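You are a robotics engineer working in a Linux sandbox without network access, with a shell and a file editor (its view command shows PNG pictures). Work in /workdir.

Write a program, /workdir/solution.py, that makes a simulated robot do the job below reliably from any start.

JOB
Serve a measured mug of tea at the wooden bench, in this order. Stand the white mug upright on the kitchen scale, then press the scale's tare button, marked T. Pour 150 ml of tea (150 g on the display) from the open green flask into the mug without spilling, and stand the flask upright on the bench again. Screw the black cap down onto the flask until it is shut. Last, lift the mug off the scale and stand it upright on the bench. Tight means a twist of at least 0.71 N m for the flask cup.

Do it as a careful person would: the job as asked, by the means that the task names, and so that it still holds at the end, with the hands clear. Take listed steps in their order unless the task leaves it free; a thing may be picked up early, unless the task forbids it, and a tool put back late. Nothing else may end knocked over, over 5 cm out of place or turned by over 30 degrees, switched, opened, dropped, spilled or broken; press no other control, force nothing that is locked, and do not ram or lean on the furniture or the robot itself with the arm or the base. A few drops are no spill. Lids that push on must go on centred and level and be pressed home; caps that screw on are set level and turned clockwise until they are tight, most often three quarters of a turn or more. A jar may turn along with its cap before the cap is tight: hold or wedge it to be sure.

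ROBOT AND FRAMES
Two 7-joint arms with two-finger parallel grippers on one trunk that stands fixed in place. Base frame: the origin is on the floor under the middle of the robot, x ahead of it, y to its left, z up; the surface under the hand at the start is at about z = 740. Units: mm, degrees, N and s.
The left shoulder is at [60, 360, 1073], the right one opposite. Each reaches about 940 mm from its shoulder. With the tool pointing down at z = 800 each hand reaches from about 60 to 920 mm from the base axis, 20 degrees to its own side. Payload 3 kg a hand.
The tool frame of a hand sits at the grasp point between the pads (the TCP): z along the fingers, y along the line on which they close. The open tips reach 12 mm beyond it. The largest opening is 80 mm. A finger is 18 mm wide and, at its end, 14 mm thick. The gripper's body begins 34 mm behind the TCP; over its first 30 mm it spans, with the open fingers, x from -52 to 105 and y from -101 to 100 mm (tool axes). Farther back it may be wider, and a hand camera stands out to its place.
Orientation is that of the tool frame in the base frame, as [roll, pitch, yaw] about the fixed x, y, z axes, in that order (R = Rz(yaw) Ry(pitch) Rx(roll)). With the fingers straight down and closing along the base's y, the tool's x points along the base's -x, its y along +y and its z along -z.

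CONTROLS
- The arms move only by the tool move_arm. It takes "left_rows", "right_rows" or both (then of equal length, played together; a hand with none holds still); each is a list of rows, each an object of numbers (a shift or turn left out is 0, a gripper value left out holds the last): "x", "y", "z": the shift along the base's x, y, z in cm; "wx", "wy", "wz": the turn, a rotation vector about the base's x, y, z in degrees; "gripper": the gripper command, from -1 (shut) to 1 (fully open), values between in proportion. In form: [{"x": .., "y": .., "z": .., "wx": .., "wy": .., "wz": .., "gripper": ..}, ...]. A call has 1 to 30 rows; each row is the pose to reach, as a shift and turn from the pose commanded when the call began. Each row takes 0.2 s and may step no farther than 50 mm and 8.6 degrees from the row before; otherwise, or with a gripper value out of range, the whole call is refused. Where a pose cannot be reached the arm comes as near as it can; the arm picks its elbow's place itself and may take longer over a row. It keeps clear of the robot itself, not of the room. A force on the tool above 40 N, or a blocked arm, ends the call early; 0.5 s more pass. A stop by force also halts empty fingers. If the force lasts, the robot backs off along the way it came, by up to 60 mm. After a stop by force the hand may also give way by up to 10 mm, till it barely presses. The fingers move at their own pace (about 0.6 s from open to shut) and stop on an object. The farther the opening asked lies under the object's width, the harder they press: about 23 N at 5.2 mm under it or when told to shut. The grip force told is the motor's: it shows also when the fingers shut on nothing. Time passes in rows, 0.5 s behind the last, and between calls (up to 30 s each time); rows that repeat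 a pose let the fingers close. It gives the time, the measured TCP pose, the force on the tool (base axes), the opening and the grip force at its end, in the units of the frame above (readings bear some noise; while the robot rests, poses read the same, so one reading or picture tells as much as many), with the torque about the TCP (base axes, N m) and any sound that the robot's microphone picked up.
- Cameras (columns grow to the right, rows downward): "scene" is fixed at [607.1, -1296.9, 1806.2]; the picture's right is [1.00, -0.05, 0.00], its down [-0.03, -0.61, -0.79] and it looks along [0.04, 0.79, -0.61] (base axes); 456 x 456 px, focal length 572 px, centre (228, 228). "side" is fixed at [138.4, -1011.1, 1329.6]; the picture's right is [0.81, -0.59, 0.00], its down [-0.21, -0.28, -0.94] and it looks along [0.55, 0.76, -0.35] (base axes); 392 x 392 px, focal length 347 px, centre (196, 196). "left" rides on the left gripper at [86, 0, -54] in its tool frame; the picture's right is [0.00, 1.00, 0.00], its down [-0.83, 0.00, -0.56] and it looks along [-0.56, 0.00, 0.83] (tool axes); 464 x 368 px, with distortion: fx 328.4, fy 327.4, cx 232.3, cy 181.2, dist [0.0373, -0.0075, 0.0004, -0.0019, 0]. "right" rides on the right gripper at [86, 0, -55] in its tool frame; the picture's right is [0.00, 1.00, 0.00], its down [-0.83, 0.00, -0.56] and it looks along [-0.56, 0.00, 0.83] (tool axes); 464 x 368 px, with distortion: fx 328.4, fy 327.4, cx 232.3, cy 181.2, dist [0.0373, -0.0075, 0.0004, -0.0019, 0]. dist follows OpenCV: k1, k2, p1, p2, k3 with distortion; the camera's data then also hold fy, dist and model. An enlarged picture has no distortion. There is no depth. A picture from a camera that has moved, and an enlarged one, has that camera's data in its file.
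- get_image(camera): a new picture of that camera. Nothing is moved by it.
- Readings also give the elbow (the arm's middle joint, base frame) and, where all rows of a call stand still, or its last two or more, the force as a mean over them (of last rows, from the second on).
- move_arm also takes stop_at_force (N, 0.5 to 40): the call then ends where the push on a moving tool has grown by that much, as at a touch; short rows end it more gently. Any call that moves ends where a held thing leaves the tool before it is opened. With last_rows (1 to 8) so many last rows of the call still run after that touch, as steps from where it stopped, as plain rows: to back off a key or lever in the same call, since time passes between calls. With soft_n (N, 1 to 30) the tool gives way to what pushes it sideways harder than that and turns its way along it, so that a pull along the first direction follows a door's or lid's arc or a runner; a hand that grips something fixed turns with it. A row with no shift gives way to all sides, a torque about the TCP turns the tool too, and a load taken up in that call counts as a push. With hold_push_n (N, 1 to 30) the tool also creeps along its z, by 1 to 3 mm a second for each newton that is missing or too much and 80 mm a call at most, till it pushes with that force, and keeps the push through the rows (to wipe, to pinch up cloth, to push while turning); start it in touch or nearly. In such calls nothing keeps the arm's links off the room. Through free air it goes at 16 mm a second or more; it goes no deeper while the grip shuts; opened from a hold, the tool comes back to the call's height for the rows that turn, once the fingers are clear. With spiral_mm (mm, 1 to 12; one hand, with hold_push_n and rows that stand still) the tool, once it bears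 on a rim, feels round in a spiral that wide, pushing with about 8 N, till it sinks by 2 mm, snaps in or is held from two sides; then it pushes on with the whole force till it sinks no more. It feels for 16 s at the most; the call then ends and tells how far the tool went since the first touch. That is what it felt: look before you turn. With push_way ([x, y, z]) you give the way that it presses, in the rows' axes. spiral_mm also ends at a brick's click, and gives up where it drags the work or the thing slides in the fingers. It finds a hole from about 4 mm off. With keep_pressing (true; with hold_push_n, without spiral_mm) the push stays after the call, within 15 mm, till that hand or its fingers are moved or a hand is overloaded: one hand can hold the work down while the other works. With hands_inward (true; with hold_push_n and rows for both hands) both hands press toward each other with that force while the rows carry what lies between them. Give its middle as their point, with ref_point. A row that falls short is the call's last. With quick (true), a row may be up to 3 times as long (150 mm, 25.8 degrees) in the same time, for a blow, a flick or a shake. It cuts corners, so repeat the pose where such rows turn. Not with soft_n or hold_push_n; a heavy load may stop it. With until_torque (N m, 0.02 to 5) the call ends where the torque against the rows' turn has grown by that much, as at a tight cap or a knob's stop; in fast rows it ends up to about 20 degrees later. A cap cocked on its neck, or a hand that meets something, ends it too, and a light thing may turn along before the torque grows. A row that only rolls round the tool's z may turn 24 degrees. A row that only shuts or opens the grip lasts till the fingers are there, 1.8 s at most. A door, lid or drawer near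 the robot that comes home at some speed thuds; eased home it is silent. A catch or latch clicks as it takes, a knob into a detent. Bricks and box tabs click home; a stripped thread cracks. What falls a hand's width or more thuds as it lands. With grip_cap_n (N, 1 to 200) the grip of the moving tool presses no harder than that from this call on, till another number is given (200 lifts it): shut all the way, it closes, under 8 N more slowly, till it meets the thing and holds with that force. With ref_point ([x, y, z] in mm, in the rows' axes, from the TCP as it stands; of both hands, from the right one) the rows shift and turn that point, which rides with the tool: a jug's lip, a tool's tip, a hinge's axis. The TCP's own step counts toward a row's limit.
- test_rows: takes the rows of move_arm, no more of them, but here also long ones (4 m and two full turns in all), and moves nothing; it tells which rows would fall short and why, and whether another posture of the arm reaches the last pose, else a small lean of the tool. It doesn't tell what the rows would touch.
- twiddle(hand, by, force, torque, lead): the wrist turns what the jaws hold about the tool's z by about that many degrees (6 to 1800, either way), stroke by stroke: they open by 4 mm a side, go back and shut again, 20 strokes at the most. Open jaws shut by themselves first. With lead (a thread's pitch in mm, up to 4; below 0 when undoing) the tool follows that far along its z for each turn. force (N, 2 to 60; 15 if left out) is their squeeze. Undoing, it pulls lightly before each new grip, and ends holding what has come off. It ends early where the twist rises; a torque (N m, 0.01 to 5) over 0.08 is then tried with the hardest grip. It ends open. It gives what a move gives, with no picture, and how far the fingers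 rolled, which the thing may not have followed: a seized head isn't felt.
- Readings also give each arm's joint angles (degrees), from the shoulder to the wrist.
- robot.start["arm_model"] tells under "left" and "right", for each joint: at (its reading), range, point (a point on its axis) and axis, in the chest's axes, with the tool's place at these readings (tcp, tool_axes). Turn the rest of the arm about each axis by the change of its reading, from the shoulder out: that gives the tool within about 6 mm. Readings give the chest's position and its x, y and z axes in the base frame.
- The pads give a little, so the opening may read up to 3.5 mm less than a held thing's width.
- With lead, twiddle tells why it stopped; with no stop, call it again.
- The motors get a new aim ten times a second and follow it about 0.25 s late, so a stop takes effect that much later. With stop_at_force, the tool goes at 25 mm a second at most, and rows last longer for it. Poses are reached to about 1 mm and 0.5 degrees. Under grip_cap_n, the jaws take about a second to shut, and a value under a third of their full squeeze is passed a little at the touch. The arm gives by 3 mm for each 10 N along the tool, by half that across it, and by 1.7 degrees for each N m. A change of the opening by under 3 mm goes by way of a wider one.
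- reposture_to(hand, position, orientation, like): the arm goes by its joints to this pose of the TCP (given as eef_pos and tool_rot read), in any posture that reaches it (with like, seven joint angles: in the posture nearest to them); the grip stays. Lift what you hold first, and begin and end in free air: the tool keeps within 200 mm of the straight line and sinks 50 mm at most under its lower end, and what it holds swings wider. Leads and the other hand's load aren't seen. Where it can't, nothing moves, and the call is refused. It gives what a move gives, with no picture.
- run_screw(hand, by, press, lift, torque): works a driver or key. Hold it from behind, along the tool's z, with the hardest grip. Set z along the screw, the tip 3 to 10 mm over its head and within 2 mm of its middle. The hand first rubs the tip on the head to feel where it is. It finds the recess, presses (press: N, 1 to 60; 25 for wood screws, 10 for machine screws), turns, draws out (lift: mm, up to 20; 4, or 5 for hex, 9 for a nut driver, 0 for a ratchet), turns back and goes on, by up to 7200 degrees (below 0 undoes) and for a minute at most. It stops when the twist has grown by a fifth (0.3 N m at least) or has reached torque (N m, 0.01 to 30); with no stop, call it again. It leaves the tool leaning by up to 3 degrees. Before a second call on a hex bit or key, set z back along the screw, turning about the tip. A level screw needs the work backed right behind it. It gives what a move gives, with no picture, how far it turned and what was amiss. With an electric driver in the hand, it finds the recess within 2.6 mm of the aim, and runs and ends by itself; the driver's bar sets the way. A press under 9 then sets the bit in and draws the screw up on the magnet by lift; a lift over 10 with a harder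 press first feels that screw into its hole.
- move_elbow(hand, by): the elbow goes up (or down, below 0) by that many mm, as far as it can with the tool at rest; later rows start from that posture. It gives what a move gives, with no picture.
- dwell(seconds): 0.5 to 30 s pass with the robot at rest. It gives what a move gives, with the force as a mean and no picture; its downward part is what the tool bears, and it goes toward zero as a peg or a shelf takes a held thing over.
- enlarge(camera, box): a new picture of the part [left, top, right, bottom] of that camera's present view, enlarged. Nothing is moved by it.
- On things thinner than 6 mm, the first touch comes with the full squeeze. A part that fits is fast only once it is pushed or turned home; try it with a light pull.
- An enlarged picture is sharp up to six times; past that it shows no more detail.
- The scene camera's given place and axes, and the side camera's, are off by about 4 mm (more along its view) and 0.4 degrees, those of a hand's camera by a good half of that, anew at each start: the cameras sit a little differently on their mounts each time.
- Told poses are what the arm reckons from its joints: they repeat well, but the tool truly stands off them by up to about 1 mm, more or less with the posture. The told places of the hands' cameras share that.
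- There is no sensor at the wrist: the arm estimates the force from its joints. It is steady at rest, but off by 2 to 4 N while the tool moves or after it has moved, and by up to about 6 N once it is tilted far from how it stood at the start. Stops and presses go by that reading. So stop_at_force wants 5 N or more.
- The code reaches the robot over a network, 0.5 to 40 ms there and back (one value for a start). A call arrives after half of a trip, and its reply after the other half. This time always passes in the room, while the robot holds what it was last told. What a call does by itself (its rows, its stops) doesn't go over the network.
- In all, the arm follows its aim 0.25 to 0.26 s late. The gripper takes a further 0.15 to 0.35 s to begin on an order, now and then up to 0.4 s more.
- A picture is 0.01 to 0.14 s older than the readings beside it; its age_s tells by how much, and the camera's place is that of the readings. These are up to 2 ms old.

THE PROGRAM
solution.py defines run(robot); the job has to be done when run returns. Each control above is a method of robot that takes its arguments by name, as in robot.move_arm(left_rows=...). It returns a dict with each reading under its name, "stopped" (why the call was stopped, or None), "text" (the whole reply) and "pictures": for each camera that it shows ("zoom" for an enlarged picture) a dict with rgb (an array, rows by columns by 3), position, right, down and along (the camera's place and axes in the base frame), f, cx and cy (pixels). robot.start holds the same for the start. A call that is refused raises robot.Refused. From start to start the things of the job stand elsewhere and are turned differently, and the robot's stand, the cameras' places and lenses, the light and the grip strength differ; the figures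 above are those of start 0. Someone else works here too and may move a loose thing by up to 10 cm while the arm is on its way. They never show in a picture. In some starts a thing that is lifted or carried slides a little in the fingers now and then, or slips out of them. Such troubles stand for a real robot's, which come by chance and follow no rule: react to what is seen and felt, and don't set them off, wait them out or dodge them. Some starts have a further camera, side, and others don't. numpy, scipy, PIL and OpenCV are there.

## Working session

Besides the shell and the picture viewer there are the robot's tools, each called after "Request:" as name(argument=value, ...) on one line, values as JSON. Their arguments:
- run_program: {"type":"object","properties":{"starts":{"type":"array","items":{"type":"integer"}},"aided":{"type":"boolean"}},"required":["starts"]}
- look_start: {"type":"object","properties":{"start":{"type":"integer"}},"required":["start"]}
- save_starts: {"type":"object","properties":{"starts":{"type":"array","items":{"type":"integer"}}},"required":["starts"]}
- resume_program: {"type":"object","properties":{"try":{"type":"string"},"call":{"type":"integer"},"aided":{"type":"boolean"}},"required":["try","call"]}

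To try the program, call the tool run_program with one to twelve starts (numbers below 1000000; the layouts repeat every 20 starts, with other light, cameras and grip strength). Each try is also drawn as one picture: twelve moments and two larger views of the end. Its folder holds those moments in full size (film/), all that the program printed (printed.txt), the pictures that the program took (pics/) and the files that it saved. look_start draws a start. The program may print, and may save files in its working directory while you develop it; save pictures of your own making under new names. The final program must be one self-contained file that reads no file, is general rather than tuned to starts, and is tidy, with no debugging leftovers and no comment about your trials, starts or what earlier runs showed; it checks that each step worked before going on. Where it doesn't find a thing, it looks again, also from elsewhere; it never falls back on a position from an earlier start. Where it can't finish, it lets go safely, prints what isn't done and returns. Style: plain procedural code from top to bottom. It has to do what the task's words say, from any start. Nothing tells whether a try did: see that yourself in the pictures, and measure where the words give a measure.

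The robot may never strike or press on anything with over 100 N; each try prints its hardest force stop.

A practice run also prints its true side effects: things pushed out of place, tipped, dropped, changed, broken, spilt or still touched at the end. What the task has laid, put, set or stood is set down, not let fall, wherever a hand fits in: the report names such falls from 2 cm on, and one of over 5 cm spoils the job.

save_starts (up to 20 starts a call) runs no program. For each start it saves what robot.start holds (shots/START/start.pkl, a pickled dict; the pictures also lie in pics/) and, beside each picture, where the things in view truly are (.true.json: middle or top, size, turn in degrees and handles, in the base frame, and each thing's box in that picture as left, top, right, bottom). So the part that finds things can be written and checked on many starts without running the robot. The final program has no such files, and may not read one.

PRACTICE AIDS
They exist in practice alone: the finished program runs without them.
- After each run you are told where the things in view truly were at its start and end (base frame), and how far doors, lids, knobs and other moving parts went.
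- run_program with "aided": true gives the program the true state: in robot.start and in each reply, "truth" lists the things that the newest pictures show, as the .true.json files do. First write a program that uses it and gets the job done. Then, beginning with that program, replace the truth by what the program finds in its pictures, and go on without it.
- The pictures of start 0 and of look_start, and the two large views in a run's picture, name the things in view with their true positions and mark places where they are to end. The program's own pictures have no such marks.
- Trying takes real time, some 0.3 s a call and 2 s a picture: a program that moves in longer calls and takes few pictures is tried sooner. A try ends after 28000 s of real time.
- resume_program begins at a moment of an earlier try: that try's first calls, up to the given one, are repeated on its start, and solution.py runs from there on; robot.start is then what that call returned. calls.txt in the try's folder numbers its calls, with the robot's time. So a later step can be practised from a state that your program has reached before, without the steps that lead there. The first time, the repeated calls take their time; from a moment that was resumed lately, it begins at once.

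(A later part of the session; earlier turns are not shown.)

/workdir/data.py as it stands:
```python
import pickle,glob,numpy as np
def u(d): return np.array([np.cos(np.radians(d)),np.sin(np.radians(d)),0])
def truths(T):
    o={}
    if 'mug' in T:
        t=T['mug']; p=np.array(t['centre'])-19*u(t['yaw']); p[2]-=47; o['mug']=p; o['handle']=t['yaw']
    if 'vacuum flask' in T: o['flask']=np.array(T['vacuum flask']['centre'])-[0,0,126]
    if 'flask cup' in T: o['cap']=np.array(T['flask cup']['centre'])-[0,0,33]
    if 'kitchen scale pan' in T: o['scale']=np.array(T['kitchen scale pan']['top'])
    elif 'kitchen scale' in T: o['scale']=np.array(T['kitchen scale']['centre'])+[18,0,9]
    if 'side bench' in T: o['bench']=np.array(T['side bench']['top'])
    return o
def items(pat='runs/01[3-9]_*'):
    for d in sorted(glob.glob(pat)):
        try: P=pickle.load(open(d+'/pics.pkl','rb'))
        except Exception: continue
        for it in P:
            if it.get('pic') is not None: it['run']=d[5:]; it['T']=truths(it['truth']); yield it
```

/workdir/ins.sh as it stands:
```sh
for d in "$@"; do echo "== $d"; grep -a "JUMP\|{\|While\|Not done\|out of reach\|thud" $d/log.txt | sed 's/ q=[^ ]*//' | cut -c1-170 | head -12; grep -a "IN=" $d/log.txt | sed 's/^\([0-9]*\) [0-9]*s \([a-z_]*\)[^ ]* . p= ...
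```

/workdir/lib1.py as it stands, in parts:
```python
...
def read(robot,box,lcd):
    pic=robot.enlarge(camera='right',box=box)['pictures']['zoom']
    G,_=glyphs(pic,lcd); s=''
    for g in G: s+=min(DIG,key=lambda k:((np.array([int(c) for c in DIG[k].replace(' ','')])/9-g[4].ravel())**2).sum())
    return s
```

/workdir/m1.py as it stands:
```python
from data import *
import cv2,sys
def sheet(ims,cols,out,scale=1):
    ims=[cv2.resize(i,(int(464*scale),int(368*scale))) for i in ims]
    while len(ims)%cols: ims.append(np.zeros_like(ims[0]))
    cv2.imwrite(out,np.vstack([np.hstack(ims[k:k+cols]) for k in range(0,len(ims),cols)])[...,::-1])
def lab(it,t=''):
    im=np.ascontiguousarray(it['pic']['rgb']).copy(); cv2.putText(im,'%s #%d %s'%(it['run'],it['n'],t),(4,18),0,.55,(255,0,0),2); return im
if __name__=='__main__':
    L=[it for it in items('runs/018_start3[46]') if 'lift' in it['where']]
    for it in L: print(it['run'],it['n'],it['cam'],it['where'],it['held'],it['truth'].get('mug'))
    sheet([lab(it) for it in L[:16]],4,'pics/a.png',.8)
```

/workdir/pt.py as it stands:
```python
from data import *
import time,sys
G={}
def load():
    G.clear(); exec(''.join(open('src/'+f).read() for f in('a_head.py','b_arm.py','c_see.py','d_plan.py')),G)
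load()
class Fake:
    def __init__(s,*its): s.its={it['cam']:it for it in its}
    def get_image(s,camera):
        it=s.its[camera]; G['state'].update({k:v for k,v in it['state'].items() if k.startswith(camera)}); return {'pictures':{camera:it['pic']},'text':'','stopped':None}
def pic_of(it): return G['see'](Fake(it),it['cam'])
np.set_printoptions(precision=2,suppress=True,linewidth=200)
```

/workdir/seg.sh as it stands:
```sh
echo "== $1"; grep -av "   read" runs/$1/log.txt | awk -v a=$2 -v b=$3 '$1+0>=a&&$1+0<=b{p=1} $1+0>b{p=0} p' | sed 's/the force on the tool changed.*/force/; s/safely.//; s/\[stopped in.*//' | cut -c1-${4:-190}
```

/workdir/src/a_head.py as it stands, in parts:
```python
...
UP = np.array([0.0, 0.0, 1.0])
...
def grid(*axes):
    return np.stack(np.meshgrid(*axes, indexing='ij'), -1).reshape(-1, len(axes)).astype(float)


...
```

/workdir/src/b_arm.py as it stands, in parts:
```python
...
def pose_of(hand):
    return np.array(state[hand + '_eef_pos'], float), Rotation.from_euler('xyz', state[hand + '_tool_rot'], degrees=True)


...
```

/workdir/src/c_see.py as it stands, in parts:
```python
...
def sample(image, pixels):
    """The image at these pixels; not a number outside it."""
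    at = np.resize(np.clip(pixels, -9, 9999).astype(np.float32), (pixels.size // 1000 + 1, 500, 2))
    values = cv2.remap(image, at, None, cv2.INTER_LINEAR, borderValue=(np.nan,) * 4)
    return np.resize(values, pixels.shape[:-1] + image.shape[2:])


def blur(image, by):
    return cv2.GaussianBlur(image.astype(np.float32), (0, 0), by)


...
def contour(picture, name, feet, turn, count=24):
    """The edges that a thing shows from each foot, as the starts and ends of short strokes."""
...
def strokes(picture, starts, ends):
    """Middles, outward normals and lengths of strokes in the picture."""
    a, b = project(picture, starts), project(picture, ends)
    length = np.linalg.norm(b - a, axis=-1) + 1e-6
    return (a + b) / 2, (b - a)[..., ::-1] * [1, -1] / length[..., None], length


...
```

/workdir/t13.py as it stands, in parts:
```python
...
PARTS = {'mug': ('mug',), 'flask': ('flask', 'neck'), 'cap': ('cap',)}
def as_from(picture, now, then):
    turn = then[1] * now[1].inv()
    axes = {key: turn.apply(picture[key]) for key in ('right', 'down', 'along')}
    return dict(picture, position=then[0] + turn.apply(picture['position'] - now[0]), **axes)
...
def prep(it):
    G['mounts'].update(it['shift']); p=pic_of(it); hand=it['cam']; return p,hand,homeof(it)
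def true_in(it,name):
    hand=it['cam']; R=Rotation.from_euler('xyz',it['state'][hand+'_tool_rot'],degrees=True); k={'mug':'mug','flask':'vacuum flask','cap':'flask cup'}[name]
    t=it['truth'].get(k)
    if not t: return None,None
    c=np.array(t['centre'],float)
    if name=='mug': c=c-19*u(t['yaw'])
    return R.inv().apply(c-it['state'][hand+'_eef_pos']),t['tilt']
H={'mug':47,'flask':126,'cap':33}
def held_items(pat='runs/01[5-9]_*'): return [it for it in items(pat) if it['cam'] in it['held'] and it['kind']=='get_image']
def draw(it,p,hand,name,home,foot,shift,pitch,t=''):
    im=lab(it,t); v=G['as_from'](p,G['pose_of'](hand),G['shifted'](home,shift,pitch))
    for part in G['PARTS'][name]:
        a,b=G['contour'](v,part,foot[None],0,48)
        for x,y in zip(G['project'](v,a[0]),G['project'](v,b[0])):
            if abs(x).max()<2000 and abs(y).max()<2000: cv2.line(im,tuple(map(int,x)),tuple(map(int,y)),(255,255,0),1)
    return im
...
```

```bash
cd /workdir && grep ' mug ' o.txt | cut -c1-150; cat > t15.py <<'E'
from t14 import *
L=[it for it in held_items() if (it['run'],it['n']) in (('015_start38',58),('015_start38',62),('015_start41',58),('015_start41',62),('015_start41',247),('015_start41',293),('016_start36',127),('016_start40',125))]; ims=[]
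for it in L:
    p,hand,(name,home,foot)=prep(it); ims.append(draw(it,p,hand,name,home,foot,np.zeros(3),0)); print(it['shift'])
sheet(ims,4,'pics/a.png',.8)
E
python t15.py
```

```text
018_start34 16 mug s=0.53 [-3.  0.  2.] -2.0 est [-2.2  37.   23.09] true [ 0.01 34.94 22.  ] 2 0.1s 
018_start34 32 mug s=0.26 [-3.  0.  3.] -2.0 est [-2.16 37.   24.09] true [ 0.19 35.24 21.68] 2 0.1s <<<
018_start34 35 mug s=0.45 [-1.  0. 26.] -1.0 est [-0.18 37.   47.01] true [ 0.53 35.88 44.66] 0 0.1s 
018_start34 39 mug s=0.46 [ 0.  0. 25.] 0.0 est [ 0. 37. 46.] true [ 0.55 35.61 45.2 ] 0 0.1s 
018_start34 43 mug s=0.47 [ 0.  0. 25.] 0.0 est [ 0. 37. 46.] true [ 0.33 35.35 45.26] 0 0.1s 
018_start34 47 mug s=0.45 [-1.  0. 26.] -1.0 est [-0.18 37.   47.01] true [ 0.65 35.95 44.44] 0 0.1s 
018_start36 18 mug s=0.55 [-1.  0.  1.] -1.0 est [ -0.62 -37.    22.01] true [  0.46 -35.95  21.48] 1 0.1s 
018_start36 34 mug s=0.36 [-4.  0.  5.] -3.0 est [ -2.63 -37.    26.17] true [  1.35 -36.07  22.02] 2 0.1s <<<
018_start36 37 mug s=0.42 [ 0.  0. 25.] 0.0 est [  0. -37.  46.] true [  1.63 -36.28  44.89] 1 0.1s 
018_start36 41 mug s=0.43 [ 0.  0. 25.] 0.0 est [  0. -37.  46.] true [  1.49 -35.86  44.7 ] 1 0.1s 
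018_start36 45 mug s=0.42 [ 0.  0. 25.] 0.0 est [  0. -37.  46.] true [  0.83 -36.9   44.64] 1 0.1s 
018_start36 49 mug s=0.42 [ 0.  0. 26.] 0.0 est [  0. -37.  47.] true [  1.9  -36.4   45.23] 0 0.1s 
018_start40 17 mug s=0.37 [-5.  0.  5.] -3.0 est [-3.63 37.   26.23] true [-0.3  36.09 21.91] 2 0.1s <<<
018_start40 33 mug s=0.31 [ 2.31  0.   36.15] -31.0 est [37.   37.   49.99] true [ 4.01 34.53 42.42] 3 0.1s <<<
018_start40 36 mug s=0.35 [ 5.96  0.   22.3 ] 2.0 est [ 7.94 37.   48.37] true [ 5.64 36.25 49.54] 1 0.1s 
018_start40 40 mug s=0.35 [ 5.15  0.   23.46] 0.0 est [ 8.81 37.   49.22] true [ 7.34 36.87 49.55] 0 0.1s 
018_start40 44 mug s=0.35 [ 4.17  0.   23.64] 0 est [ 7.83 37.   49.39] true [ 6.86 36.85 48.9 ] 0 0.1s 
018_start40 48 mug s=0.35 [ 4.17  0.   23.64] 0 est [ 7.83 37.   49.39] true [ 7.13 36.74 49.93] 0 0.1s 
018_start43 16 mug s=0.46 [ 6.24  0.   -1.05] 6.0 est [ 17.25 -37.    32.94] true [ 15.05 -34.01  32.38] 1 0.1s <<<
018_start43 32 mug s=0.18 [ 11.4    0.   -13.23] 6.0 est [ 29.68 -37.    23.28] true [ 21.35 -33.13  35.06] 2 0.1s <<<
018_start43 35 mug s=0.33 [21.53  0.   17.73] -6.0 est [ 47.18 -37.    46.33] true [ 35.92 -31.45  52.79] 0 0.1s <<<
{'left': array([ 81.84,  -1.1 , -50.9 ]), 'right': array([ 86.15,  -0.31, -58.57])}
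{'left': array([ 81.84,  -1.1 , -50.9 ]), 'right': array([ 86.15,  -0.31, -58.57])}
{'left': array([ 82.65,  -2.83, -54.03]), 'right': array([ 85.65,   0.55, -54.23])}
{'left': array([ 82.65,  -2.83, -54.03]), 'right': array([ 85.65,   0.55, -54.23])}
{'left': array([ 82.65,  -2.83, -54.03]), 'right': array([ 85.65,   0.55, -54.23])}
{'left': array([ 82.65,  -2.83, -54.03]), 'right': array([ 85.65,   0.55, -54.23])}
{'left': array([ 89.19,  -2.45, -59.61]), 'right': array([ 83.69,   0.45, -53.75])}
{'left': array([ 84.88,   1.95, -54.35]), 'right': array([ 83.31,  -0.76, -53.53])}
```

View /workdir/pics/a.png

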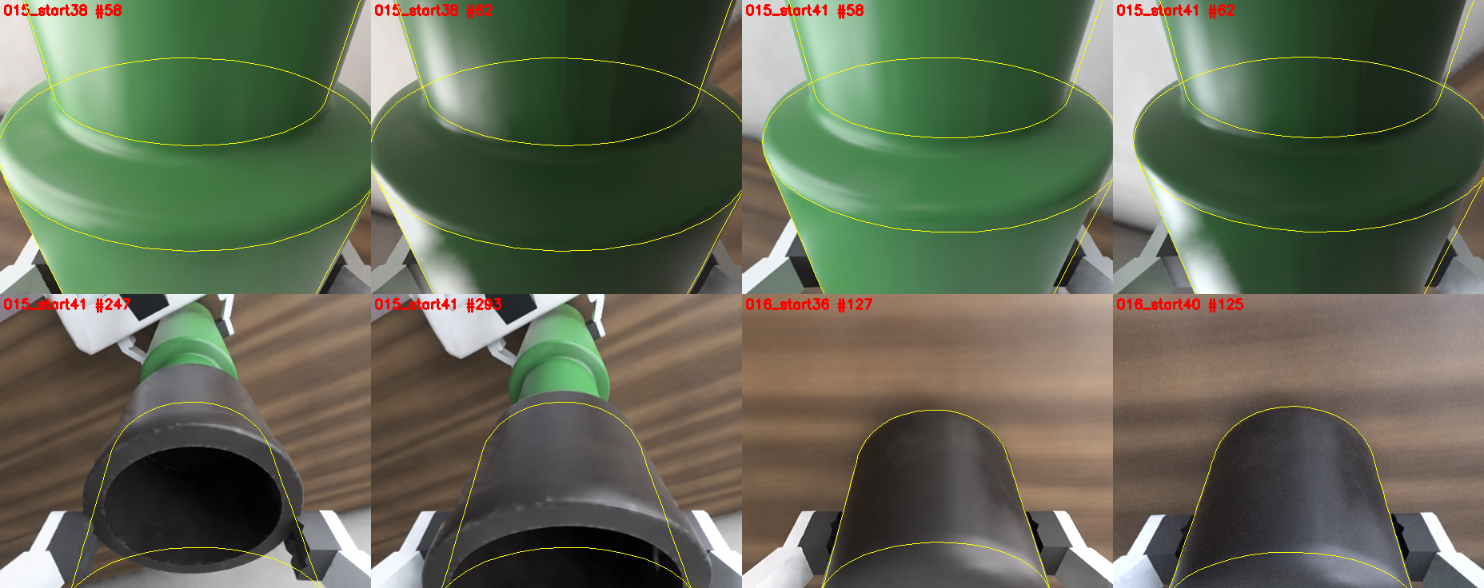

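```bash
cd /workdir && cat > t14.py <<'E'
from t13 import *
exec('''
def fit(view, name, feet):
    """How well the outline from each foot lies along the edges of a picture from very near."""
    parts = [contour(view, part, feet, 0) for part in PARTS[name]]
    middle, normal, length = strokes(view, *(np.hstack(ends) for ends in zip(*parts)))
    grain, x, y = sample(view['grain'], middle), normal[..., 0], normal[..., 1]
    along = grain[..., 0] * (x * x - y * y) + grain[..., 1] * 2 * x * y
    colour = view['colour'][name]
    step = sample(colour, middle - 8 * normal) - sample(colour, middle + 8 * normal)
    length = np.minimum(length, 40) * np.isfinite(along)
    return np.nansum(length * (along + CW[name] * step), 1) / (length.sum(1) + K0)
CW = dict(mug=0.5, flask=0.5, cap=0.5); K0 = 500; B = 1.5; PEN=0.002
def find_seat(picture, hand, name, home, foot):
    nan = np.isnan(picture['grain'])
    picture = dict(picture, grain=np.where(nan, np.nan, blur(np.nan_to_num(picture['grain']), B)).astype(np.float32))
    view = as_from(picture, pose_of(hand), home)
    side = home[1].apply([0, 1, 0])
    offsets = grid(np.arange(-3, 56, 1.5), np.arange(-3, 3.1, 1), np.arange(-4.5, 4.6, 1.5))
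    scores = fit(view, name, foot + offsets @ [-UP, side, np.cross(side, UP)]) - PEN * (offsets[:, 1:] ** 2).sum(1)
    k = scores.argmax(); far = abs(offsets[:, 0] - offsets[k, 0]) > 9
    return scores[k], offsets[k], scores[far].max(), offsets[k] @ [-UP, side, np.cross(side, UP)]
''',G)
if __name__=='__main__':
    for a in sys.argv[1:]: exec(a,G)
    L=held_items(); ims=[]; R={}
    for it in L:
        p,hand,(name,home,foot)=prep(it); t0=time.time()
        s,sh,s2,w=G['find_seat'](p,hand,name,home,foot)
        tr,tilt=true_in(it,name)
        if tr is None or tilt>170: print('skip',it['run'],it['n'],s,sh); continue
        td=-(home[1].apply(tr)+home[0]-foot-[0,0,H[name]])[2]
        R.setdefault(name,[]).append((sh[0]-td,s,s-s2))
        if abs(sh[0]-td)>3 or s<.28:
            print(it['run'],it['n'],name,'s=%.2f %.2f'%(s,s2),sh,'true %.1f'%td,tilt,'%.1fs'%(time.time()-t0))
            ims.append(draw(it,p,hand,name,home,foot+w,np.zeros(3),0))
    for k,v in R.items(): v=np.array(v); print(k,len(v),'err',np.percentile(v[:,0],[0,10,50,90,100]),'s',np.percentile(v[:,1],[0,10,50]),'margin',np.percentile(v[:,2],[0,10,50]))
    if ims: sheet(ims[:12],4,'pics/a.png',.8)
E
python t14.py
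```

```text
015_start32 208 cap s=0.41 0.35 [ 6.   0.  -1.5] true 9.6 0 0.0s
015_start33 211 cap s=0.38 0.34 [12.  0.  0.] true 8.6 0 0.0s
015_start35 201 cap s=0.44 0.38 [ 6.   0.  -1.5] true 9.6 0 0.0s
015_start36 61 flask s=0.24 0.06 [34.5  3.  -1.5] true 39.6 11 0.1s
015_start36 65 flask s=0.26 0.07 [34.5  3.  -1.5] true 39.7 61 0.1s
015_start37 207 cap s=0.41 0.37 [ 3.  -1.  -1.5] true 8.8 0 0.0s
015_start38 58 flask s=0.20 0.20 [39.  0.  0.] true -0.1 0 0.1s
015_start38 62 flask s=0.21 0.18 [-1.5  0.   0. ] true -0.4 60 0.1s
015_start38 160 flask s=0.21 0.20 [-1.5  0.   1.5] true -0.5 0 0.1s
skip 015_start41 247 0.45002709558868403 [28.5  0.  -4.5]
skip 015_start41 293 0.4706124156027395 [ 3.  0. -3.]
015_start42 58 flask s=0.28 0.17 [0.  0.  1.5] true -1.0 0 0.1s
015_start42 164 flask s=0.27 0.16 [1.5 0.  1.5] true -0.0 0 0.1s
016_start34 58 flask s=0.25 0.19 [3. 0. 0.] true 0.3 0 0.1s
016_start40 65 flask s=0.27 0.18 [-3.  -1.   1.5] true -1.4 1 0.1s
016_start40 70 flask s=0.26 0.16 [-3.  -1.   1.5] true -1.4 59 0.1s
016_start40 92 flask s=0.26 0.17 [-3.  -1.   1.5] true -0.9 59 0.1s
016_start44 120 cap s=0.39 0.17 [3.  0.  1.5] true -0.7 0 0.0s
016_start44 141 cap s=0.38 0.19 [4.5 0.  1.5] true 0.1 0 0.0s
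016_start44 148 cap s=0.38 0.19 [4.5 0.  1.5] true 0.3 0 0.0s
016_start45 65 flask s=0.24 0.16 [-3. -1.  0.] true -1.1 0 0.1s
016_start45 71 flask s=0.25 0.16 [-3.  0.  0.] true -0.9 60 0.1s
016_start45 87 flask s=0.23 0.20 [-3.  -1.   1.5] true -0.5 0 0.1s
016_start45 95 flask s=0.25 0.16 [0. 0. 0.] true 1.9 60 0.1s
016_start46 66 flask s=0.27 0.16 [-1.5 -1.   0. ] true -1.0 0 0.1s
016_start46 71 flask s=0.25 0.17 [-3.  0.  0.] true -1.1 60 0.1s
016_start46 87 flask s=0.28 0.18 [-1.5 -1.   0. ] true -1.5 1 0.1s
016_start46 93 flask s=0.24 0.17 [-3.  0.  0.] true -1.4 59 0.1s
016_start46 109 flask s=0.26 0.19 [-1.5 -1.   0. ] true -0.9 0 0.1s
016_start48 143 cap s=0.37 0.18 [3.  0.  1.5] true -0.5 0 0.0s
018_start40 33 mug s=0.31 0.24 [19.5 -1.   3. ] true 16.5 3 0.0s
018_start43 32 mug s=0.26 0.19 [1.5 2.  0. ] true 1.9 2 0.1s
flask 85 err [-5.19 -2.08 -1.07  1.14 39.13] s [0.2  0.25 0.31] margin [0.   0.08 0.12]
cap 33 err [-5.8  -0.3   1.91  3.48  4.4 ] s [0.35 0.37 0.39] margin [0.04 0.07 0.17]
mug 21 err [-2.5  -0.91  0.56  1.84  3.02] s [0.26 0.32 0.45] margin [0.07 0.13 0.16]
```

```bash
cd /workdir && for o in "CW=dict(mug=1,flask=1.5,cap=1)" "K0=1500" "K0=1500;CW=dict(mug=1,flask=1,cap=1);B=.5" "fit=lambda v,n,f: sum(likeness([v],p,f,0) for p in PARTS[n]);B=.5"; do echo "$o"; python t14.py "$o" | tail -3; done
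```

```text
CW=dict(mug=1,flask=1.5,cap=1)
flask 85 err [-3.69 -2.09 -1.01  0.15  0.98] s [0.35 0.4  0.51] margin [0.07 0.15 0.22]
cap 33 err [-6.3  -3.54  1.    3.38  4.4 ] s [0.4  0.42 0.44] margin [0.05 0.08 0.15]
mug 21 err [-2.5  -0.82  0.65  1.84  3.02] s [0.32 0.33 0.48] margin [0.08 0.08 0.18]
K0=1500
flask 85 err [-5.19 -2.04 -1.02  0.96  3.13] s [0.12 0.16 0.19] margin [0.   0.05 0.08]
cap 33 err [-0.3   0.58  2.3   3.66  4.4 ] s [0.18 0.19 0.2 ] margin [0.02 0.06 0.09]
mug 21 err [-1.27 -0.91  0.65  1.84  3.02] s [0.14 0.16 0.25] margin [0.04 0.06 0.1 ]
K0=1500;CW=dict(mug=1,flask=1,cap=1);B=.5
flask 85 err [-2.73 -2.04 -1.1   0.41  2.98] s [0.18 0.21 0.26] margin [0.02 0.07 0.11]
cap 33 err [-6.3  -3.54  1.9   3.48  4.4 ] s [0.21 0.22 0.23] margin [0.02 0.03 0.1 ]
mug 21 err [-1.   -0.82  0.85  1.8   1.86] s [0.17 0.18 0.28] margin [0.04 0.06 0.12]
fit=lambda v,n,f: sum(likeness([v],p,f,0) for p in PARTS[n]);B=.5
flask 85 err [-1.8  27.34 37.23 39.21 41.  ] s [0.19 0.23 0.25] margin [0.   0.   0.03]
cap 33 err [-0.3   1.46  3.    5.08  5.9 ] s [0.37 0.4  0.44] margin [0.12 0.13 0.17]
mug 21 err [-0.82  0.56  3.85 34.98 51.5 ] s [0.14 0.21 0.4 ] margin [0.   0.   0.04]
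```

```bash
cd /workdir && for o in "K0=800;CW=dict(mug=1.5,flask=1.5,cap=1.5);B=.1" "K0=800;CW=dict(mug=1.5,flask=1.5,cap=1.5);B=2" "K0=800;CW=dict(mug=1,flask=2,cap=.3);B=.1" ; do echo "$o"; python t14.py "$o" | tail -3; done
```

```text
K0=800;CW=dict(mug=1.5,flask=1.5,cap=1.5);B=.1
flask 85 err [-3.69 -2.09 -1.11 -0.02  1.48] s [0.31 0.35 0.44] margin [0.07 0.13 0.19]
cap 33 err [-6.3 -4.1 -0.1  2.9  4.4] s [0.37 0.39 0.4 ] margin [0.04 0.06 0.11]
mug 21 err [-2.5  -0.91  0.85  1.84  3.02] s [0.28 0.31 0.44] margin [0.07 0.07 0.17]
K0=800;CW=dict(mug=1.5,flask=1.5,cap=1.5);B=2
flask 85 err [-3.69 -2.1  -1.01  0.15  0.98] s [0.29 0.33 0.43] margin [0.05 0.13 0.18]
cap 33 err [-6.3  -5.34 -2.1   3.32  4.4 ] s [0.35 0.36 0.37] margin [0.05 0.05 0.09]
mug 21 err [-2.5  -0.91  0.85  1.86  3.02] s [0.24 0.28 0.4 ] margin [0.06 0.08 0.17]
K0=800;CW=dict(mug=1,flask=2,cap=.3);B=.1
flask 85 err [-3.69 -2.16 -1.09  0.24  0.98] s [0.36 0.41 0.53] margin [0.06 0.16 0.23]
cap 33 err [-7.8  -0.    2.3   3.66  4.4 ] s [0.28 0.29 0.3 ] margin [0.01 0.04 0.15]
mug 21 err [-2.5  -0.91  0.85  1.84  3.02] s [0.27 0.27 0.41] margin [0.06 0.08 0.15]
```

```bash
cd /workdir && sh seg.sh 015_start34 171 180; sh seg.sh 016_start47 108 116; sh seg.sh 015_start35 165 172;  grep -ah "set_down" runs/015_start3[2578]/log.txt | sed 's/ q=[^ ]*//; s/\[stopped: stopped in row/ROW/; s/(.*hand): the force on the tool//' | cut -c1-150 | head -40
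```

```text
== 015_start34
171 138s pour/stand_flask/travel/move l p=535,78,919 F=2,-3,-4 w=73.3 q=70,26,-20,134,-105,76,-18 IN=-12,1,4 tilt=1
172 140s pour/stand_flask/set_down l p=536,78,880 F=1,-4,-4 w=73.3 q=69,32,-19,132,-104,76,-14 IN=-12,0,4 tilt=1 [stopped: stopped in row 12 (left hand): force
173 142s pour/stand_flask/set_down l p=535,78,879 F=0,-4,-4 w=73.3 q=69,32,-18,132,-104,76,-15 IN=-12,0,4 tilt=0 [stopped: stopped in row 2 (left hand): force
174 143s pour/stand_flask/set_down/let_go/grip l p=535,78,879 F=1,-4,2 w=80.0 q=69,32,-18,132,-104,76,-15 IN=-13,3,3 tilt=0
175 144s pour/stand_flask/set_down/let_go l p=460,51,880 F=1,-3,1 w=80.0 q=74,29,-13,136,-96,82,-15
   JUMP flask [539.  76. 866.] -> [526.  69. 866.] yaw 89.0 tilt 0
176 pic left pour/stand_flask
   MEASURE flask s=0.34 [525.2  68.7 740. ] e=[-0.8 -0.3  0. ]
PRINT While trying to pour the tea: the flask has moved by 19 mm.
177 146s clear_hands/let_go/grip l p=459,51,880 F=0,-4,2 w=80.0 q=74,29,-13,136,-96,82,-15
178 148s clear_hands/let_go l p=384,24,880 F=2,-3,2 w=80.0 q=79,28,-7,137,-86,88,-16
179 149s clear_hands/park/travel l p=385,24,1000 F=1,-3,2 w=80.0 q=79,8,-7,143,-88,90,-29
180 152s clear_hands/park/travel/move l p=640,230,1150 F=0,-4,1 w=80.0 q=53,-4,-27,133,-114,66,-46
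== 016_start47
108 142s flask/travel/move l p=568,156,920 F=2,-3,-5 w=73.4 q=56,22,-17,140,-118,75,-14 IN=-15,-0,5 tilt=0
109 145s flask/set_down l p=569,155,881 F=1,-4,-1 w=73.4 q=56,28,-16,137,-117,76,-10 IN=-14,0,6 tilt=0 [stopped: stopped in row 12 (left hand): force
110 146s flask/set_down l p=569,155,881 F=2,-3,-2 w=73.4 q=56,28,-16,137,-117,76,-10 IN=-14,-0,5 tilt=0 [stopped: stopped in row 2 (left hand): force
111 147s flask/set_down/let_go/grip l p=569,155,881 F=2,-3,4 w=79.9 q=56,28,-16,137,-117,76,-10 IN=-15,3,5 tilt=0
112 149s flask/set_down/let_go l p=493,130,881 F=2,-3,4 w=79.9 q=61,25,-10,144,-108,82,-9
   JUMP flask [574. 154. 866.] -> [567. 149. 866.] yaw -32.0 tilt 0
113 151s flask/park/travel l p=493,130,1041 F=1,-3,3 w=79.9 q=60,-4,-11,151,-109,79,-31
114 152s flask/park/travel/move l p=640,231,1150 F=2,-4,2 w=79.9 q=47,-4,-21,133,-114,66,-46
115 156s flask/park/swing l p=565,200,1226 F=-2,0,-1 w=79.9 q=9,6,7,86,4,104,17
116 159s cap/take_cap/travel/move l p=622,353,876 F=-1,-0,0 w=79.9 q=0,19,0,125,-0,36,0
== 015_start35
166 130s pour/park/travel/move r p=565,-260,1226 F=2,2,-2 w=79.8 q=-2,3,12,90,2,102,10
167 133s pour/stand_flask/travel/move l p=655,40,920 F=4,6,-11 w=73.6 q=62,35,-25,117,-123,61,-16 IN=-8,-1,6 tilt=0
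168 137s pour/stand_flask/set_down l p=656,40,875 F=4,5,-7 w=73.6 q=61,42,-23,115,-123,62,-12 IN=-8,-1,7 tilt=0 [stopped: stopped in row 14 (left hand): force
169 138s pour/stand_flask/set_down/let_go/grip l p=656,40,875 F=3,5,-4 w=80.1 q=61,42,-23,115,-123,62,-12 IN=-9,0,6 tilt=0
170 140s pour/stand_flask/set_down/let_go l p=576,31,875 F=5,5,-4 w=80.1 q=67,36,-20,126,-119,70,-11
171 pic left pour/stand_flask
   MEASURE flask s=0.39 [661.1  40.4 740. ] e=[-0.9  0.4  0. ]
172 142s pour/stand_flask/park/travel l p=576,30,995 F=4,5,-5 w=80.1 q=68,17,-23,132,-120,66,-24
19 31s mug_on_scale/carry_mug/set_down r p=848,14,843 F=0,-2,-1 w=5.9 IN=23,-52,30 tilt=2 ROW 8  changed by as much as was asked; the commanded pose n
20 33s mug_on_scale/carry_mug/set_down/let_go/grip r p=848,14,843 F=-0,-0,0 w=35.9 IN=23,-50,31 tilt=0
21 34s mug_on_scale/carry_mug/set_down/let_go r p=826,-17,914 F=0,-1,-0 w=35.9
175 142s pour/stand_flask/set_down l p=516,118,876 F=1,1,-2 w=72.2 IN=-9,0,6 tilt=1 ROW 13  changed by as much as was asked; the commanded pose now li
176 143s pour/stand_flask/set_down/let_go/grip l p=515,118,876 F=1,1,3 w=80.0 IN=-10,1,6 tilt=0
177 145s pour/stand_flask/set_down/let_go l p=442,87,876 F=1,2,3 w=80.0
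236 277s mug_on_bench/carry_mug/set_down r p=752,-204,825 F=-0,-2,-4 w=6.2 IN=21,-54,31 tilt=1 ROW 13  changed by as much as was asked; the commanded 
237 279s mug_on_bench/carry_mug/set_down/let_go/grip r p=751,-205,825 F=-0,-2,1 w=36.3 IN=21,-52,33 tilt=0
238 280s mug_on_bench/carry_mug/set_down/let_go r p=705,-212,890 F=-2,-0,1 w=36.3
17 30s mug_on_scale/carry_mug/set_down r p=804,-238,839 F=-0,1,-3 w=5.2 IN=-17,37,34 tilt=1 ROW 9  changed by as much as was asked; the commanded pose
18 32s mug_on_scale/carry_mug/set_down/let_go/grip r p=804,-239,839 F=-0,2,-2 w=36.4 IN=-17,36,34 tilt=0
19 34s mug_on_scale/carry_mug/set_down/let_go r p=804,-239,919 F=-1,0,-1 w=36.4
168 137s pour/stand_flask/set_down l p=656,40,875 F=4,5,-7 w=73.6 IN=-8,-1,7 tilt=0 ROW 14  changed by as much as was asked; the commanded pose now li
169 138s pour/stand_flask/set_down/let_go/grip l p=656,40,875 F=3,5,-4 w=80.1 IN=-9,0,6 tilt=0
170 140s pour/stand_flask/set_down/let_go l p=576,31,875 F=5,5,-4 w=80.1
229 272s mug_on_bench/carry_mug/set_down r p=757,-478,823 F=0,-1,-4 w=4.4 IN=-16,36,36 tilt=2 ROW 13  changed by as much as was asked; the commanded p
230 273s mug_on_bench/carry_mug/set_down r p=756,-478,823 F=1,1,-3 w=4.4 IN=-17,36,35 tilt=2 ROW 3  changed by as much as was asked; the commanded pos
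231 275s mug_on_bench/carry_mug/set_down/let_go/grip r p=756,-478,823 F=-0,-1,-1 w=36.4 IN=-15,35,36 tilt=0
232 277s mug_on_bench/carry_mug/set_down/let_go r p=756,-477,903 F=-2,-1,-2 w=36.4
16 29s mug_on_scale/carry_mug/set_down r p=736,-85,841 F=0,1,-4 w=4.5 IN=-14,44,36 tilt=2 ROW 8  changed by as much as was asked; the commanded pose n
17 30s mug_on_scale/carry_mug/set_down r p=736,-85,842 F=0,2,-5 w=4.5 IN=-15,45,36 tilt=2 ROW 3  changed by as much as was asked; the commanded pose n
18 32s mug_on_scale/carry_mug/set_down/let_go/grip r p=735,-85,842 F=1,2,-2 w=35.6 IN=-13,42,37 tilt=0
19 34s mug_on_scale/carry_mug/set_down/let_go r p=735,-85,921 F=-2,-1,-1 w=35.6
170 137s pour/stand_flask/set_down l p=576,120,875 F=-2,0,-7 w=72.7 IN=-8,-0,5 tilt=0 ROW 14  changed by as much as was asked; the commanded pose now 
171 139s pour/stand_flask/set_down/let_go/grip l p=575,120,875 F=-2,0,-2 w=79.9 IN=-9,-0,6 tilt=0
172 140s pour/stand_flask/set_down/let_go l p=496,106,875 F=-1,1,-2 w=79.9
236 274s mug_on_bench/carry_mug/set_down r p=725,-317,821 F=-1,2,-5 w=4.5 IN=-16,45,33 tilt=1 ROW 14  changed by as much as was asked; the commanded p
237 276s mug_on_bench/carry_mug/set_down/let_go/grip r p=725,-316,821 F=-1,0,-1 w=36.5 IN=-15,44,34 tilt=0
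238 278s mug_on_bench/carry_mug/set_down/let_go r p=724,-316,900 F=1,-0,-2 w=36.5
16 28s mug_on_scale/carry_mug/set_down r p=834,-86,841 F=-0,-0,-2 w=5.5 IN=-1,-53,36 tilt=2 ROW 8  changed by as much as was asked; the commanded pose
17 30s mug_on_scale/carry_mug/set_down/let_go/grip r p=834,-86,841 F=0,-0,-0 w=36.5 IN=-1,-51,37 tilt=0
18 32s mug_on_scale/carry_mug/set_down/let_go r p=821,-90,920 F=-0,1,-0 w=36.5
167 136s pour/stand_flask/set_down l p=676,99,875 F=2,-2,-7 w=73.0 IN=-8,0,6 tilt=0 ROW 14  changed by as much as was asked; the commanded pose now li
168 137s pour/stand_flask/set_down/let_go/grip l p=675,99,875 F=3,-2,-2 w=80.0 IN=-9,1,6 tilt=0
169 139s pour/stand_flask/set_down/let_go l p=597,83,875 F=2,-3,-2 w=80.0
228 272s mug_on_bench/carry_mug/set_down r p=759,-323,824 F=-0,-1,-2 w=5.4 IN=-1,-53,37 tilt=2 ROW 13  changed by as much as was asked; the commanded 
229 274s mug_on_bench/carry_mug/set_down/let_go/grip r p=758,-322,824 F=1,0,-0 w=36.4 IN=-0,-51,37 tilt=0
230 276s mug_on_bench/carry_mug/set_down/let_go r p=745,-323,902 F=-0,1,-2 w=36.4
```

```bash
cd /workdir && cat > t16.py <<'E'
from data import *
from scipy.spatial.transform import Rotation
import re
for it in items('runs/01[345]_*'):
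    if it['where'].endswith('stand_flask') and it['cam']=='left':
        R=Rotation.from_euler('xyz',it['state']['left_tool_rot'],degrees=True).as_matrix()
        log=open('runs/'+it['run']+'/log.txt').read().splitlines()
        l=[x for x in log if x.startswith('%d '%(it['n']-2)) or x.startswith('%d '%(it['n']-3))]
        print(it['run'],'roll %.2f pitch %.2f'%(np.degrees(R[2,1]),np.degrees(R[2,2])),[re.findall(r'IN=\S+ tilt=\S+',x) for x in l], it['state']['left_torque'])
E
python t16.py
```

```text
014_start25 roll 0.00 pitch -0.00 [['IN=-8,-0,5 tilt=0'], ['IN=-9,-0,5 tilt=0']] [0.59, 0.11, 0.13]
014_start26 roll -0.00 pitch 0.00 [['IN=-12,1,8 tilt=1'], ['IN=-13,1,5 tilt=0']] [0.33, -0.07, 0.29]
014_start29 roll -0.00 pitch 0.00 [['IN=-8,-1,5 tilt=0'], ['IN=-9,0,6 tilt=0']] [-0.1, -0.39, -0.12]
014_start30 roll 0.00 pitch -0.00 [['IN=-15,0,23 tilt=15'], ['IN=-17,1,1 tilt=6']] [0.32, -0.11, 0.85]
015_start31 roll -0.27 pitch 0.14 [['IN=-8,1,5 tilt=0'], ['IN=-9,-0,5 tilt=0']] [0.4, -0.2, 0.02]
015_start32 roll 0.20 pitch -0.23 [['IN=-9,0,6 tilt=1'], ['IN=-10,1,6 tilt=0']] [0.03, 0.39, -0.48]
015_start33 roll 0.00 pitch -0.00 [['IN=-7,0,4 tilt=0'], ['IN=-8,3,6 tilt=0']] [0.69, 0.46, -0.24]
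015_start34 roll -0.07 pitch -0.08 [['IN=-12,0,4 tilt=0'], ['IN=-13,3,3 tilt=0']] [-0.01, 0.17, 0.28]
015_start35 roll 0.22 pitch 0.21 [['IN=-8,-1,7 tilt=0'], ['IN=-9,0,6 tilt=0']] [0.01, -0.27, -0.41]
015_start37 roll 0.00 pitch -0.00 [['IN=-8,-0,5 tilt=0'], ['IN=-9,-0,6 tilt=0']] [-0.07, -0.1, -0.38]
015_start38 roll 0.10 pitch 0.18 [['IN=-8,0,6 tilt=0'], ['IN=-9,1,6 tilt=0']] [0.08, -0.36, 0.33]
015_start39 roll -0.00 pitch 0.00 [['IN=-8,0,5 tilt=0'], ['IN=-9,1,5 tilt=0']] [-0.34, -0.29, 0.74]
015_start40 roll 0.04 pitch -0.09 [['IN=-8,-1,7 tilt=0'], ['IN=-9,1,5 tilt=0']] [-0.12, 0.02, 0.08]
015_start41 roll -0.00 pitch -0.00 [['IN=-15,1,9 tilt=0'], ['IN=-16,0,9 tilt=0']] [-0.06, 0.0, 0.06]
015_start42 roll 0.00 pitch -0.00 [['IN=-8,0,6 tilt=0'], ['IN=-9,0,6 tilt=0']] [0.04, 0.34, 0.03]
```

```bash
cd /workdir && grep -a "IN=" runs/014_start30/log.txt | grep -a pour | sed 's/ q=[^ ]*//' | cut -c1-150 | awk '{k=$(NF-1)$NF; print}' | (head -8; echo; tail -12); sh ins.sh runs/013* runs/014* | grep -v "^PRINT\|JUMP" | cut -c1-420
```

```text
61 85s pour/lift/move l p=631,124,919 F=-0,-11,-8 w=72.2 IN=-8,-0,15 tilt=1
62 87s pour/travel/move l p=744,111,920 F=-4,-12,-6 w=72.2 IN=-9,0,15 tilt=1
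67 92s pour/move l p=745,107,925 F=-1,-10,-8 w=72.2 IN=-9,-1,15 tilt=21
68 94s pour/move l p=748,97,913 F=-2,-10,-6 w=72.2 IN=-9,-0,15 tilt=41
69 95s pour/move l p=751,86,885 F=-2,-9,-5 w=72.2 IN=-8,-1,15 tilt=61
71 96s pour/move l p=752,88,886 F=-3,-9,-5 w=72.2 IN=-9,-0,15 tilt=61
72 97s pour/run_tea l p=752,88,885 F=-2,-9,-6 w=72.2 IN=-9,-0,15 tilt=62
74 98s pour/run_tea l p=751,89,886 F=-1,-10,-6 w=72.2 IN=-8,-0,15 tilt=64

== runs/013_start21
| 15,53,36#12(t2,z867) | -10,-1,6#47(t1,z919) | 0,-0,15#199(t0,z818) 3,-0,14#207(t0,z990) | 18,53,35#234(t2,z867) 
== runs/013_start22
| 2,-54,34#22(t2,z862) | -9,0,5#55(t0,z921) | 1,-0,15#200(t1,z817) | 14,-47,34#237(t2,z863) 
== runs/013_start23
| 26,-48,28#11(t1,z866) | -8,-1,4#43(t0,z920) -9,1,6#174(t0,z874) | -1,0,15#204(t0,z818) 4,-0,14#213(t0,z990) | 22,-52,32#238(t2,z866) 
== runs/013_start24
| 19,47,32#11(t2,z863) | -9,-0,5#44(t0,z919) | -0,-0,14#197(t1,z817) | 17,49,31#232(t2,z864) 
== runs/013_start25

== runs/013_start26

== runs/013_start27
| 9,50,34#12(t2,z862) | -8,-0,5#44(t0,z921) | -0,0,16#204(t0,z818) 4,1,15#213(t0,z991) | 11,49,34#239(t2,z862) 
== runs/013_start28
| -13,-49,34#11(t2,z863) | -9,-0,6#45(t0,z920) | -0,0,15#206(t0,z818) 2,0,13#215(t0,z989) | -15,-46,33#250(t2,z863) 
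== runs/014_start25
| -9,51,34#15(t2,z862) | -8,0,5#54(t0,z920) | -0,-1,15#208(t0,z818) 
== runs/014_start26
| 6,-54,34#16(t1,z863) 5,-51,35#19(t0,z840) | -9,1,5#54(t0,z920) -11,0,8#177(t1,z920) -13,1,5#180(t0,z879) | 0,-0,14#211(t0,z818) | 1,-54,45#241(t1,z861) 
== runs/014_start29
| -17,-43,34#14(t2,z863) | -9,-0,5#53(t0,z920) | -0,-0,14#201(t0,z818) | -18,34,34#232(t2,z862) 
== runs/014_start30
| 14,-47,34#24(t2,z862) | -8,-0,15#61(t1,z919) -10,0,19#165(t4,z920) -15,0,22#173(t15,z885) -17,1,1#175(t6,z886) 
```

```bash
cd /workdir && sh seg.sh 014_start30 56 61 170;  sh seg.sh 014_start30 160 178 170
```

```text
== 014_start30
56 pic left pour/grip_flask
   MEASURE flask s=0.29 [635.8 126.2 740. ] e=[-3.2 -5.8  0. ]
57 79s pour/grip_flask/move l p=589,110,875 F=-2,-11,-0 w=80.0 q=63,34,-21,128,-112,72,-13
58 80s pour/grip_flask/move l p=588,111,875 F=-2,-11,-0 w=80.0 q=63,34,-21,129,-112,72,-12
59 82s pour/grip_flask/take l p=631,125,876 F=-4,-9,1 w=80.0 q=59,37,-22,124,-115,68,-13
   JUMP flask [639. 132. 866.] -> [643. 133. 867.] yaw -21.0 tilt 1
60 84s pour/grip_flask/take/grip l p=631,124,876 F=-4,-7,2 w=72.5 q=59,37,-22,124,-115,68,-13
   JUMP flask [643. 133. 867.] -> [645. 129. 868.] yaw -21.0 tilt 2
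61 85s pour/lift/move l p=631,124,919 F=-0,-11,-8 w=72.2 q=60,30,-24,127,-117,67,-16 IN=-8,-0,15 tilt=1
== 014_start30
161 131s pour/steady_reading r p=592,-144,1010 F=1,-1,-1 w=80.0 q=7,7,15,121,0,49,-23
PRINT POURED 151 82.87386407450417
163 134s pour l p=751,87,901 F=-2,-10,-6 w=71.9 q=55,48,-28,100,-113,55,-72 IN=-9,-1,15 tilt=51
164 135s pour l p=746,105,923 F=-2,-11,-6 w=71.9 q=54,43,-27,104,-116,56,-47 IN=-9,-1,16 tilt=26
165 137s pour l p=744,111,920 F=-1,-12,-4 w=70.1 q=51,42,-24,105,-118,57,-21 IN=-10,0,19 tilt=4
166 pic left pour
167 138s pour/steady_reading r p=592,-144,1010 F=2,1,0 w=80.0 q=7,7,15,121,0,49,-23
169 139s pour/steady_reading r p=592,-144,1010 F=1,1,0 w=80.0 q=7,7,15,121,0,49,-23
171 142s pour/park/travel/move r p=565,-260,1227 F=1,-1,1 w=80.0 q=2,3,9,90,2,103,10
172 145s pour/stand_flask/travel/move l p=555,137,920 F=-2,-10,-6 w=70.1 q=66,25,-21,136,-104,76,-17 IN=-10,-0,19 tilt=4
173 148s pour/stand_flask/set_down l p=556,138,885 F=-1,-10,-6 w=67.6 q=64,30,-20,134,-104,76,-14 IN=-15,0,22 tilt=15 [stopped: stopped in row 11 (left hand): force
174 149s pour/stand_flask/set_down l p=556,138,885 F=-2,-9,-6 w=67.6 q=64,30,-20,134,-104,76,-14 IN=-15,0,23 tilt=15 [stopped: stopped in row 2 (left hand): force
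175 150s pour/stand_flask/set_down/let_go/grip l p=556,138,886 F=-2,-10,0 w=80.0 q=64,30,-20,134,-104,76,-15 IN=-17,1,1 tilt=6
176 152s pour/stand_flask/set_down/let_go l p=484,103,886 F=1,-11,0 w=80.0 q=70,28,-15,138,-95,82,-15
   JUMP flask [557. 138. 869.] -> [546. 134. 866.] yaw -12.0 tilt 0
177 pic left pour/stand_flask
   MEASURE flask s=0.29 [543.  127.8 740. ] e=[-3.  -6.2  0. ]
PRINT While trying to pour the tea: the flask has moved by 21 mm.
178 153s clear_hands/let_go/grip l p=484,103,886 F=0,-11,-0 w=80.0 q=70,28,-15,138,-95,82,-15
```

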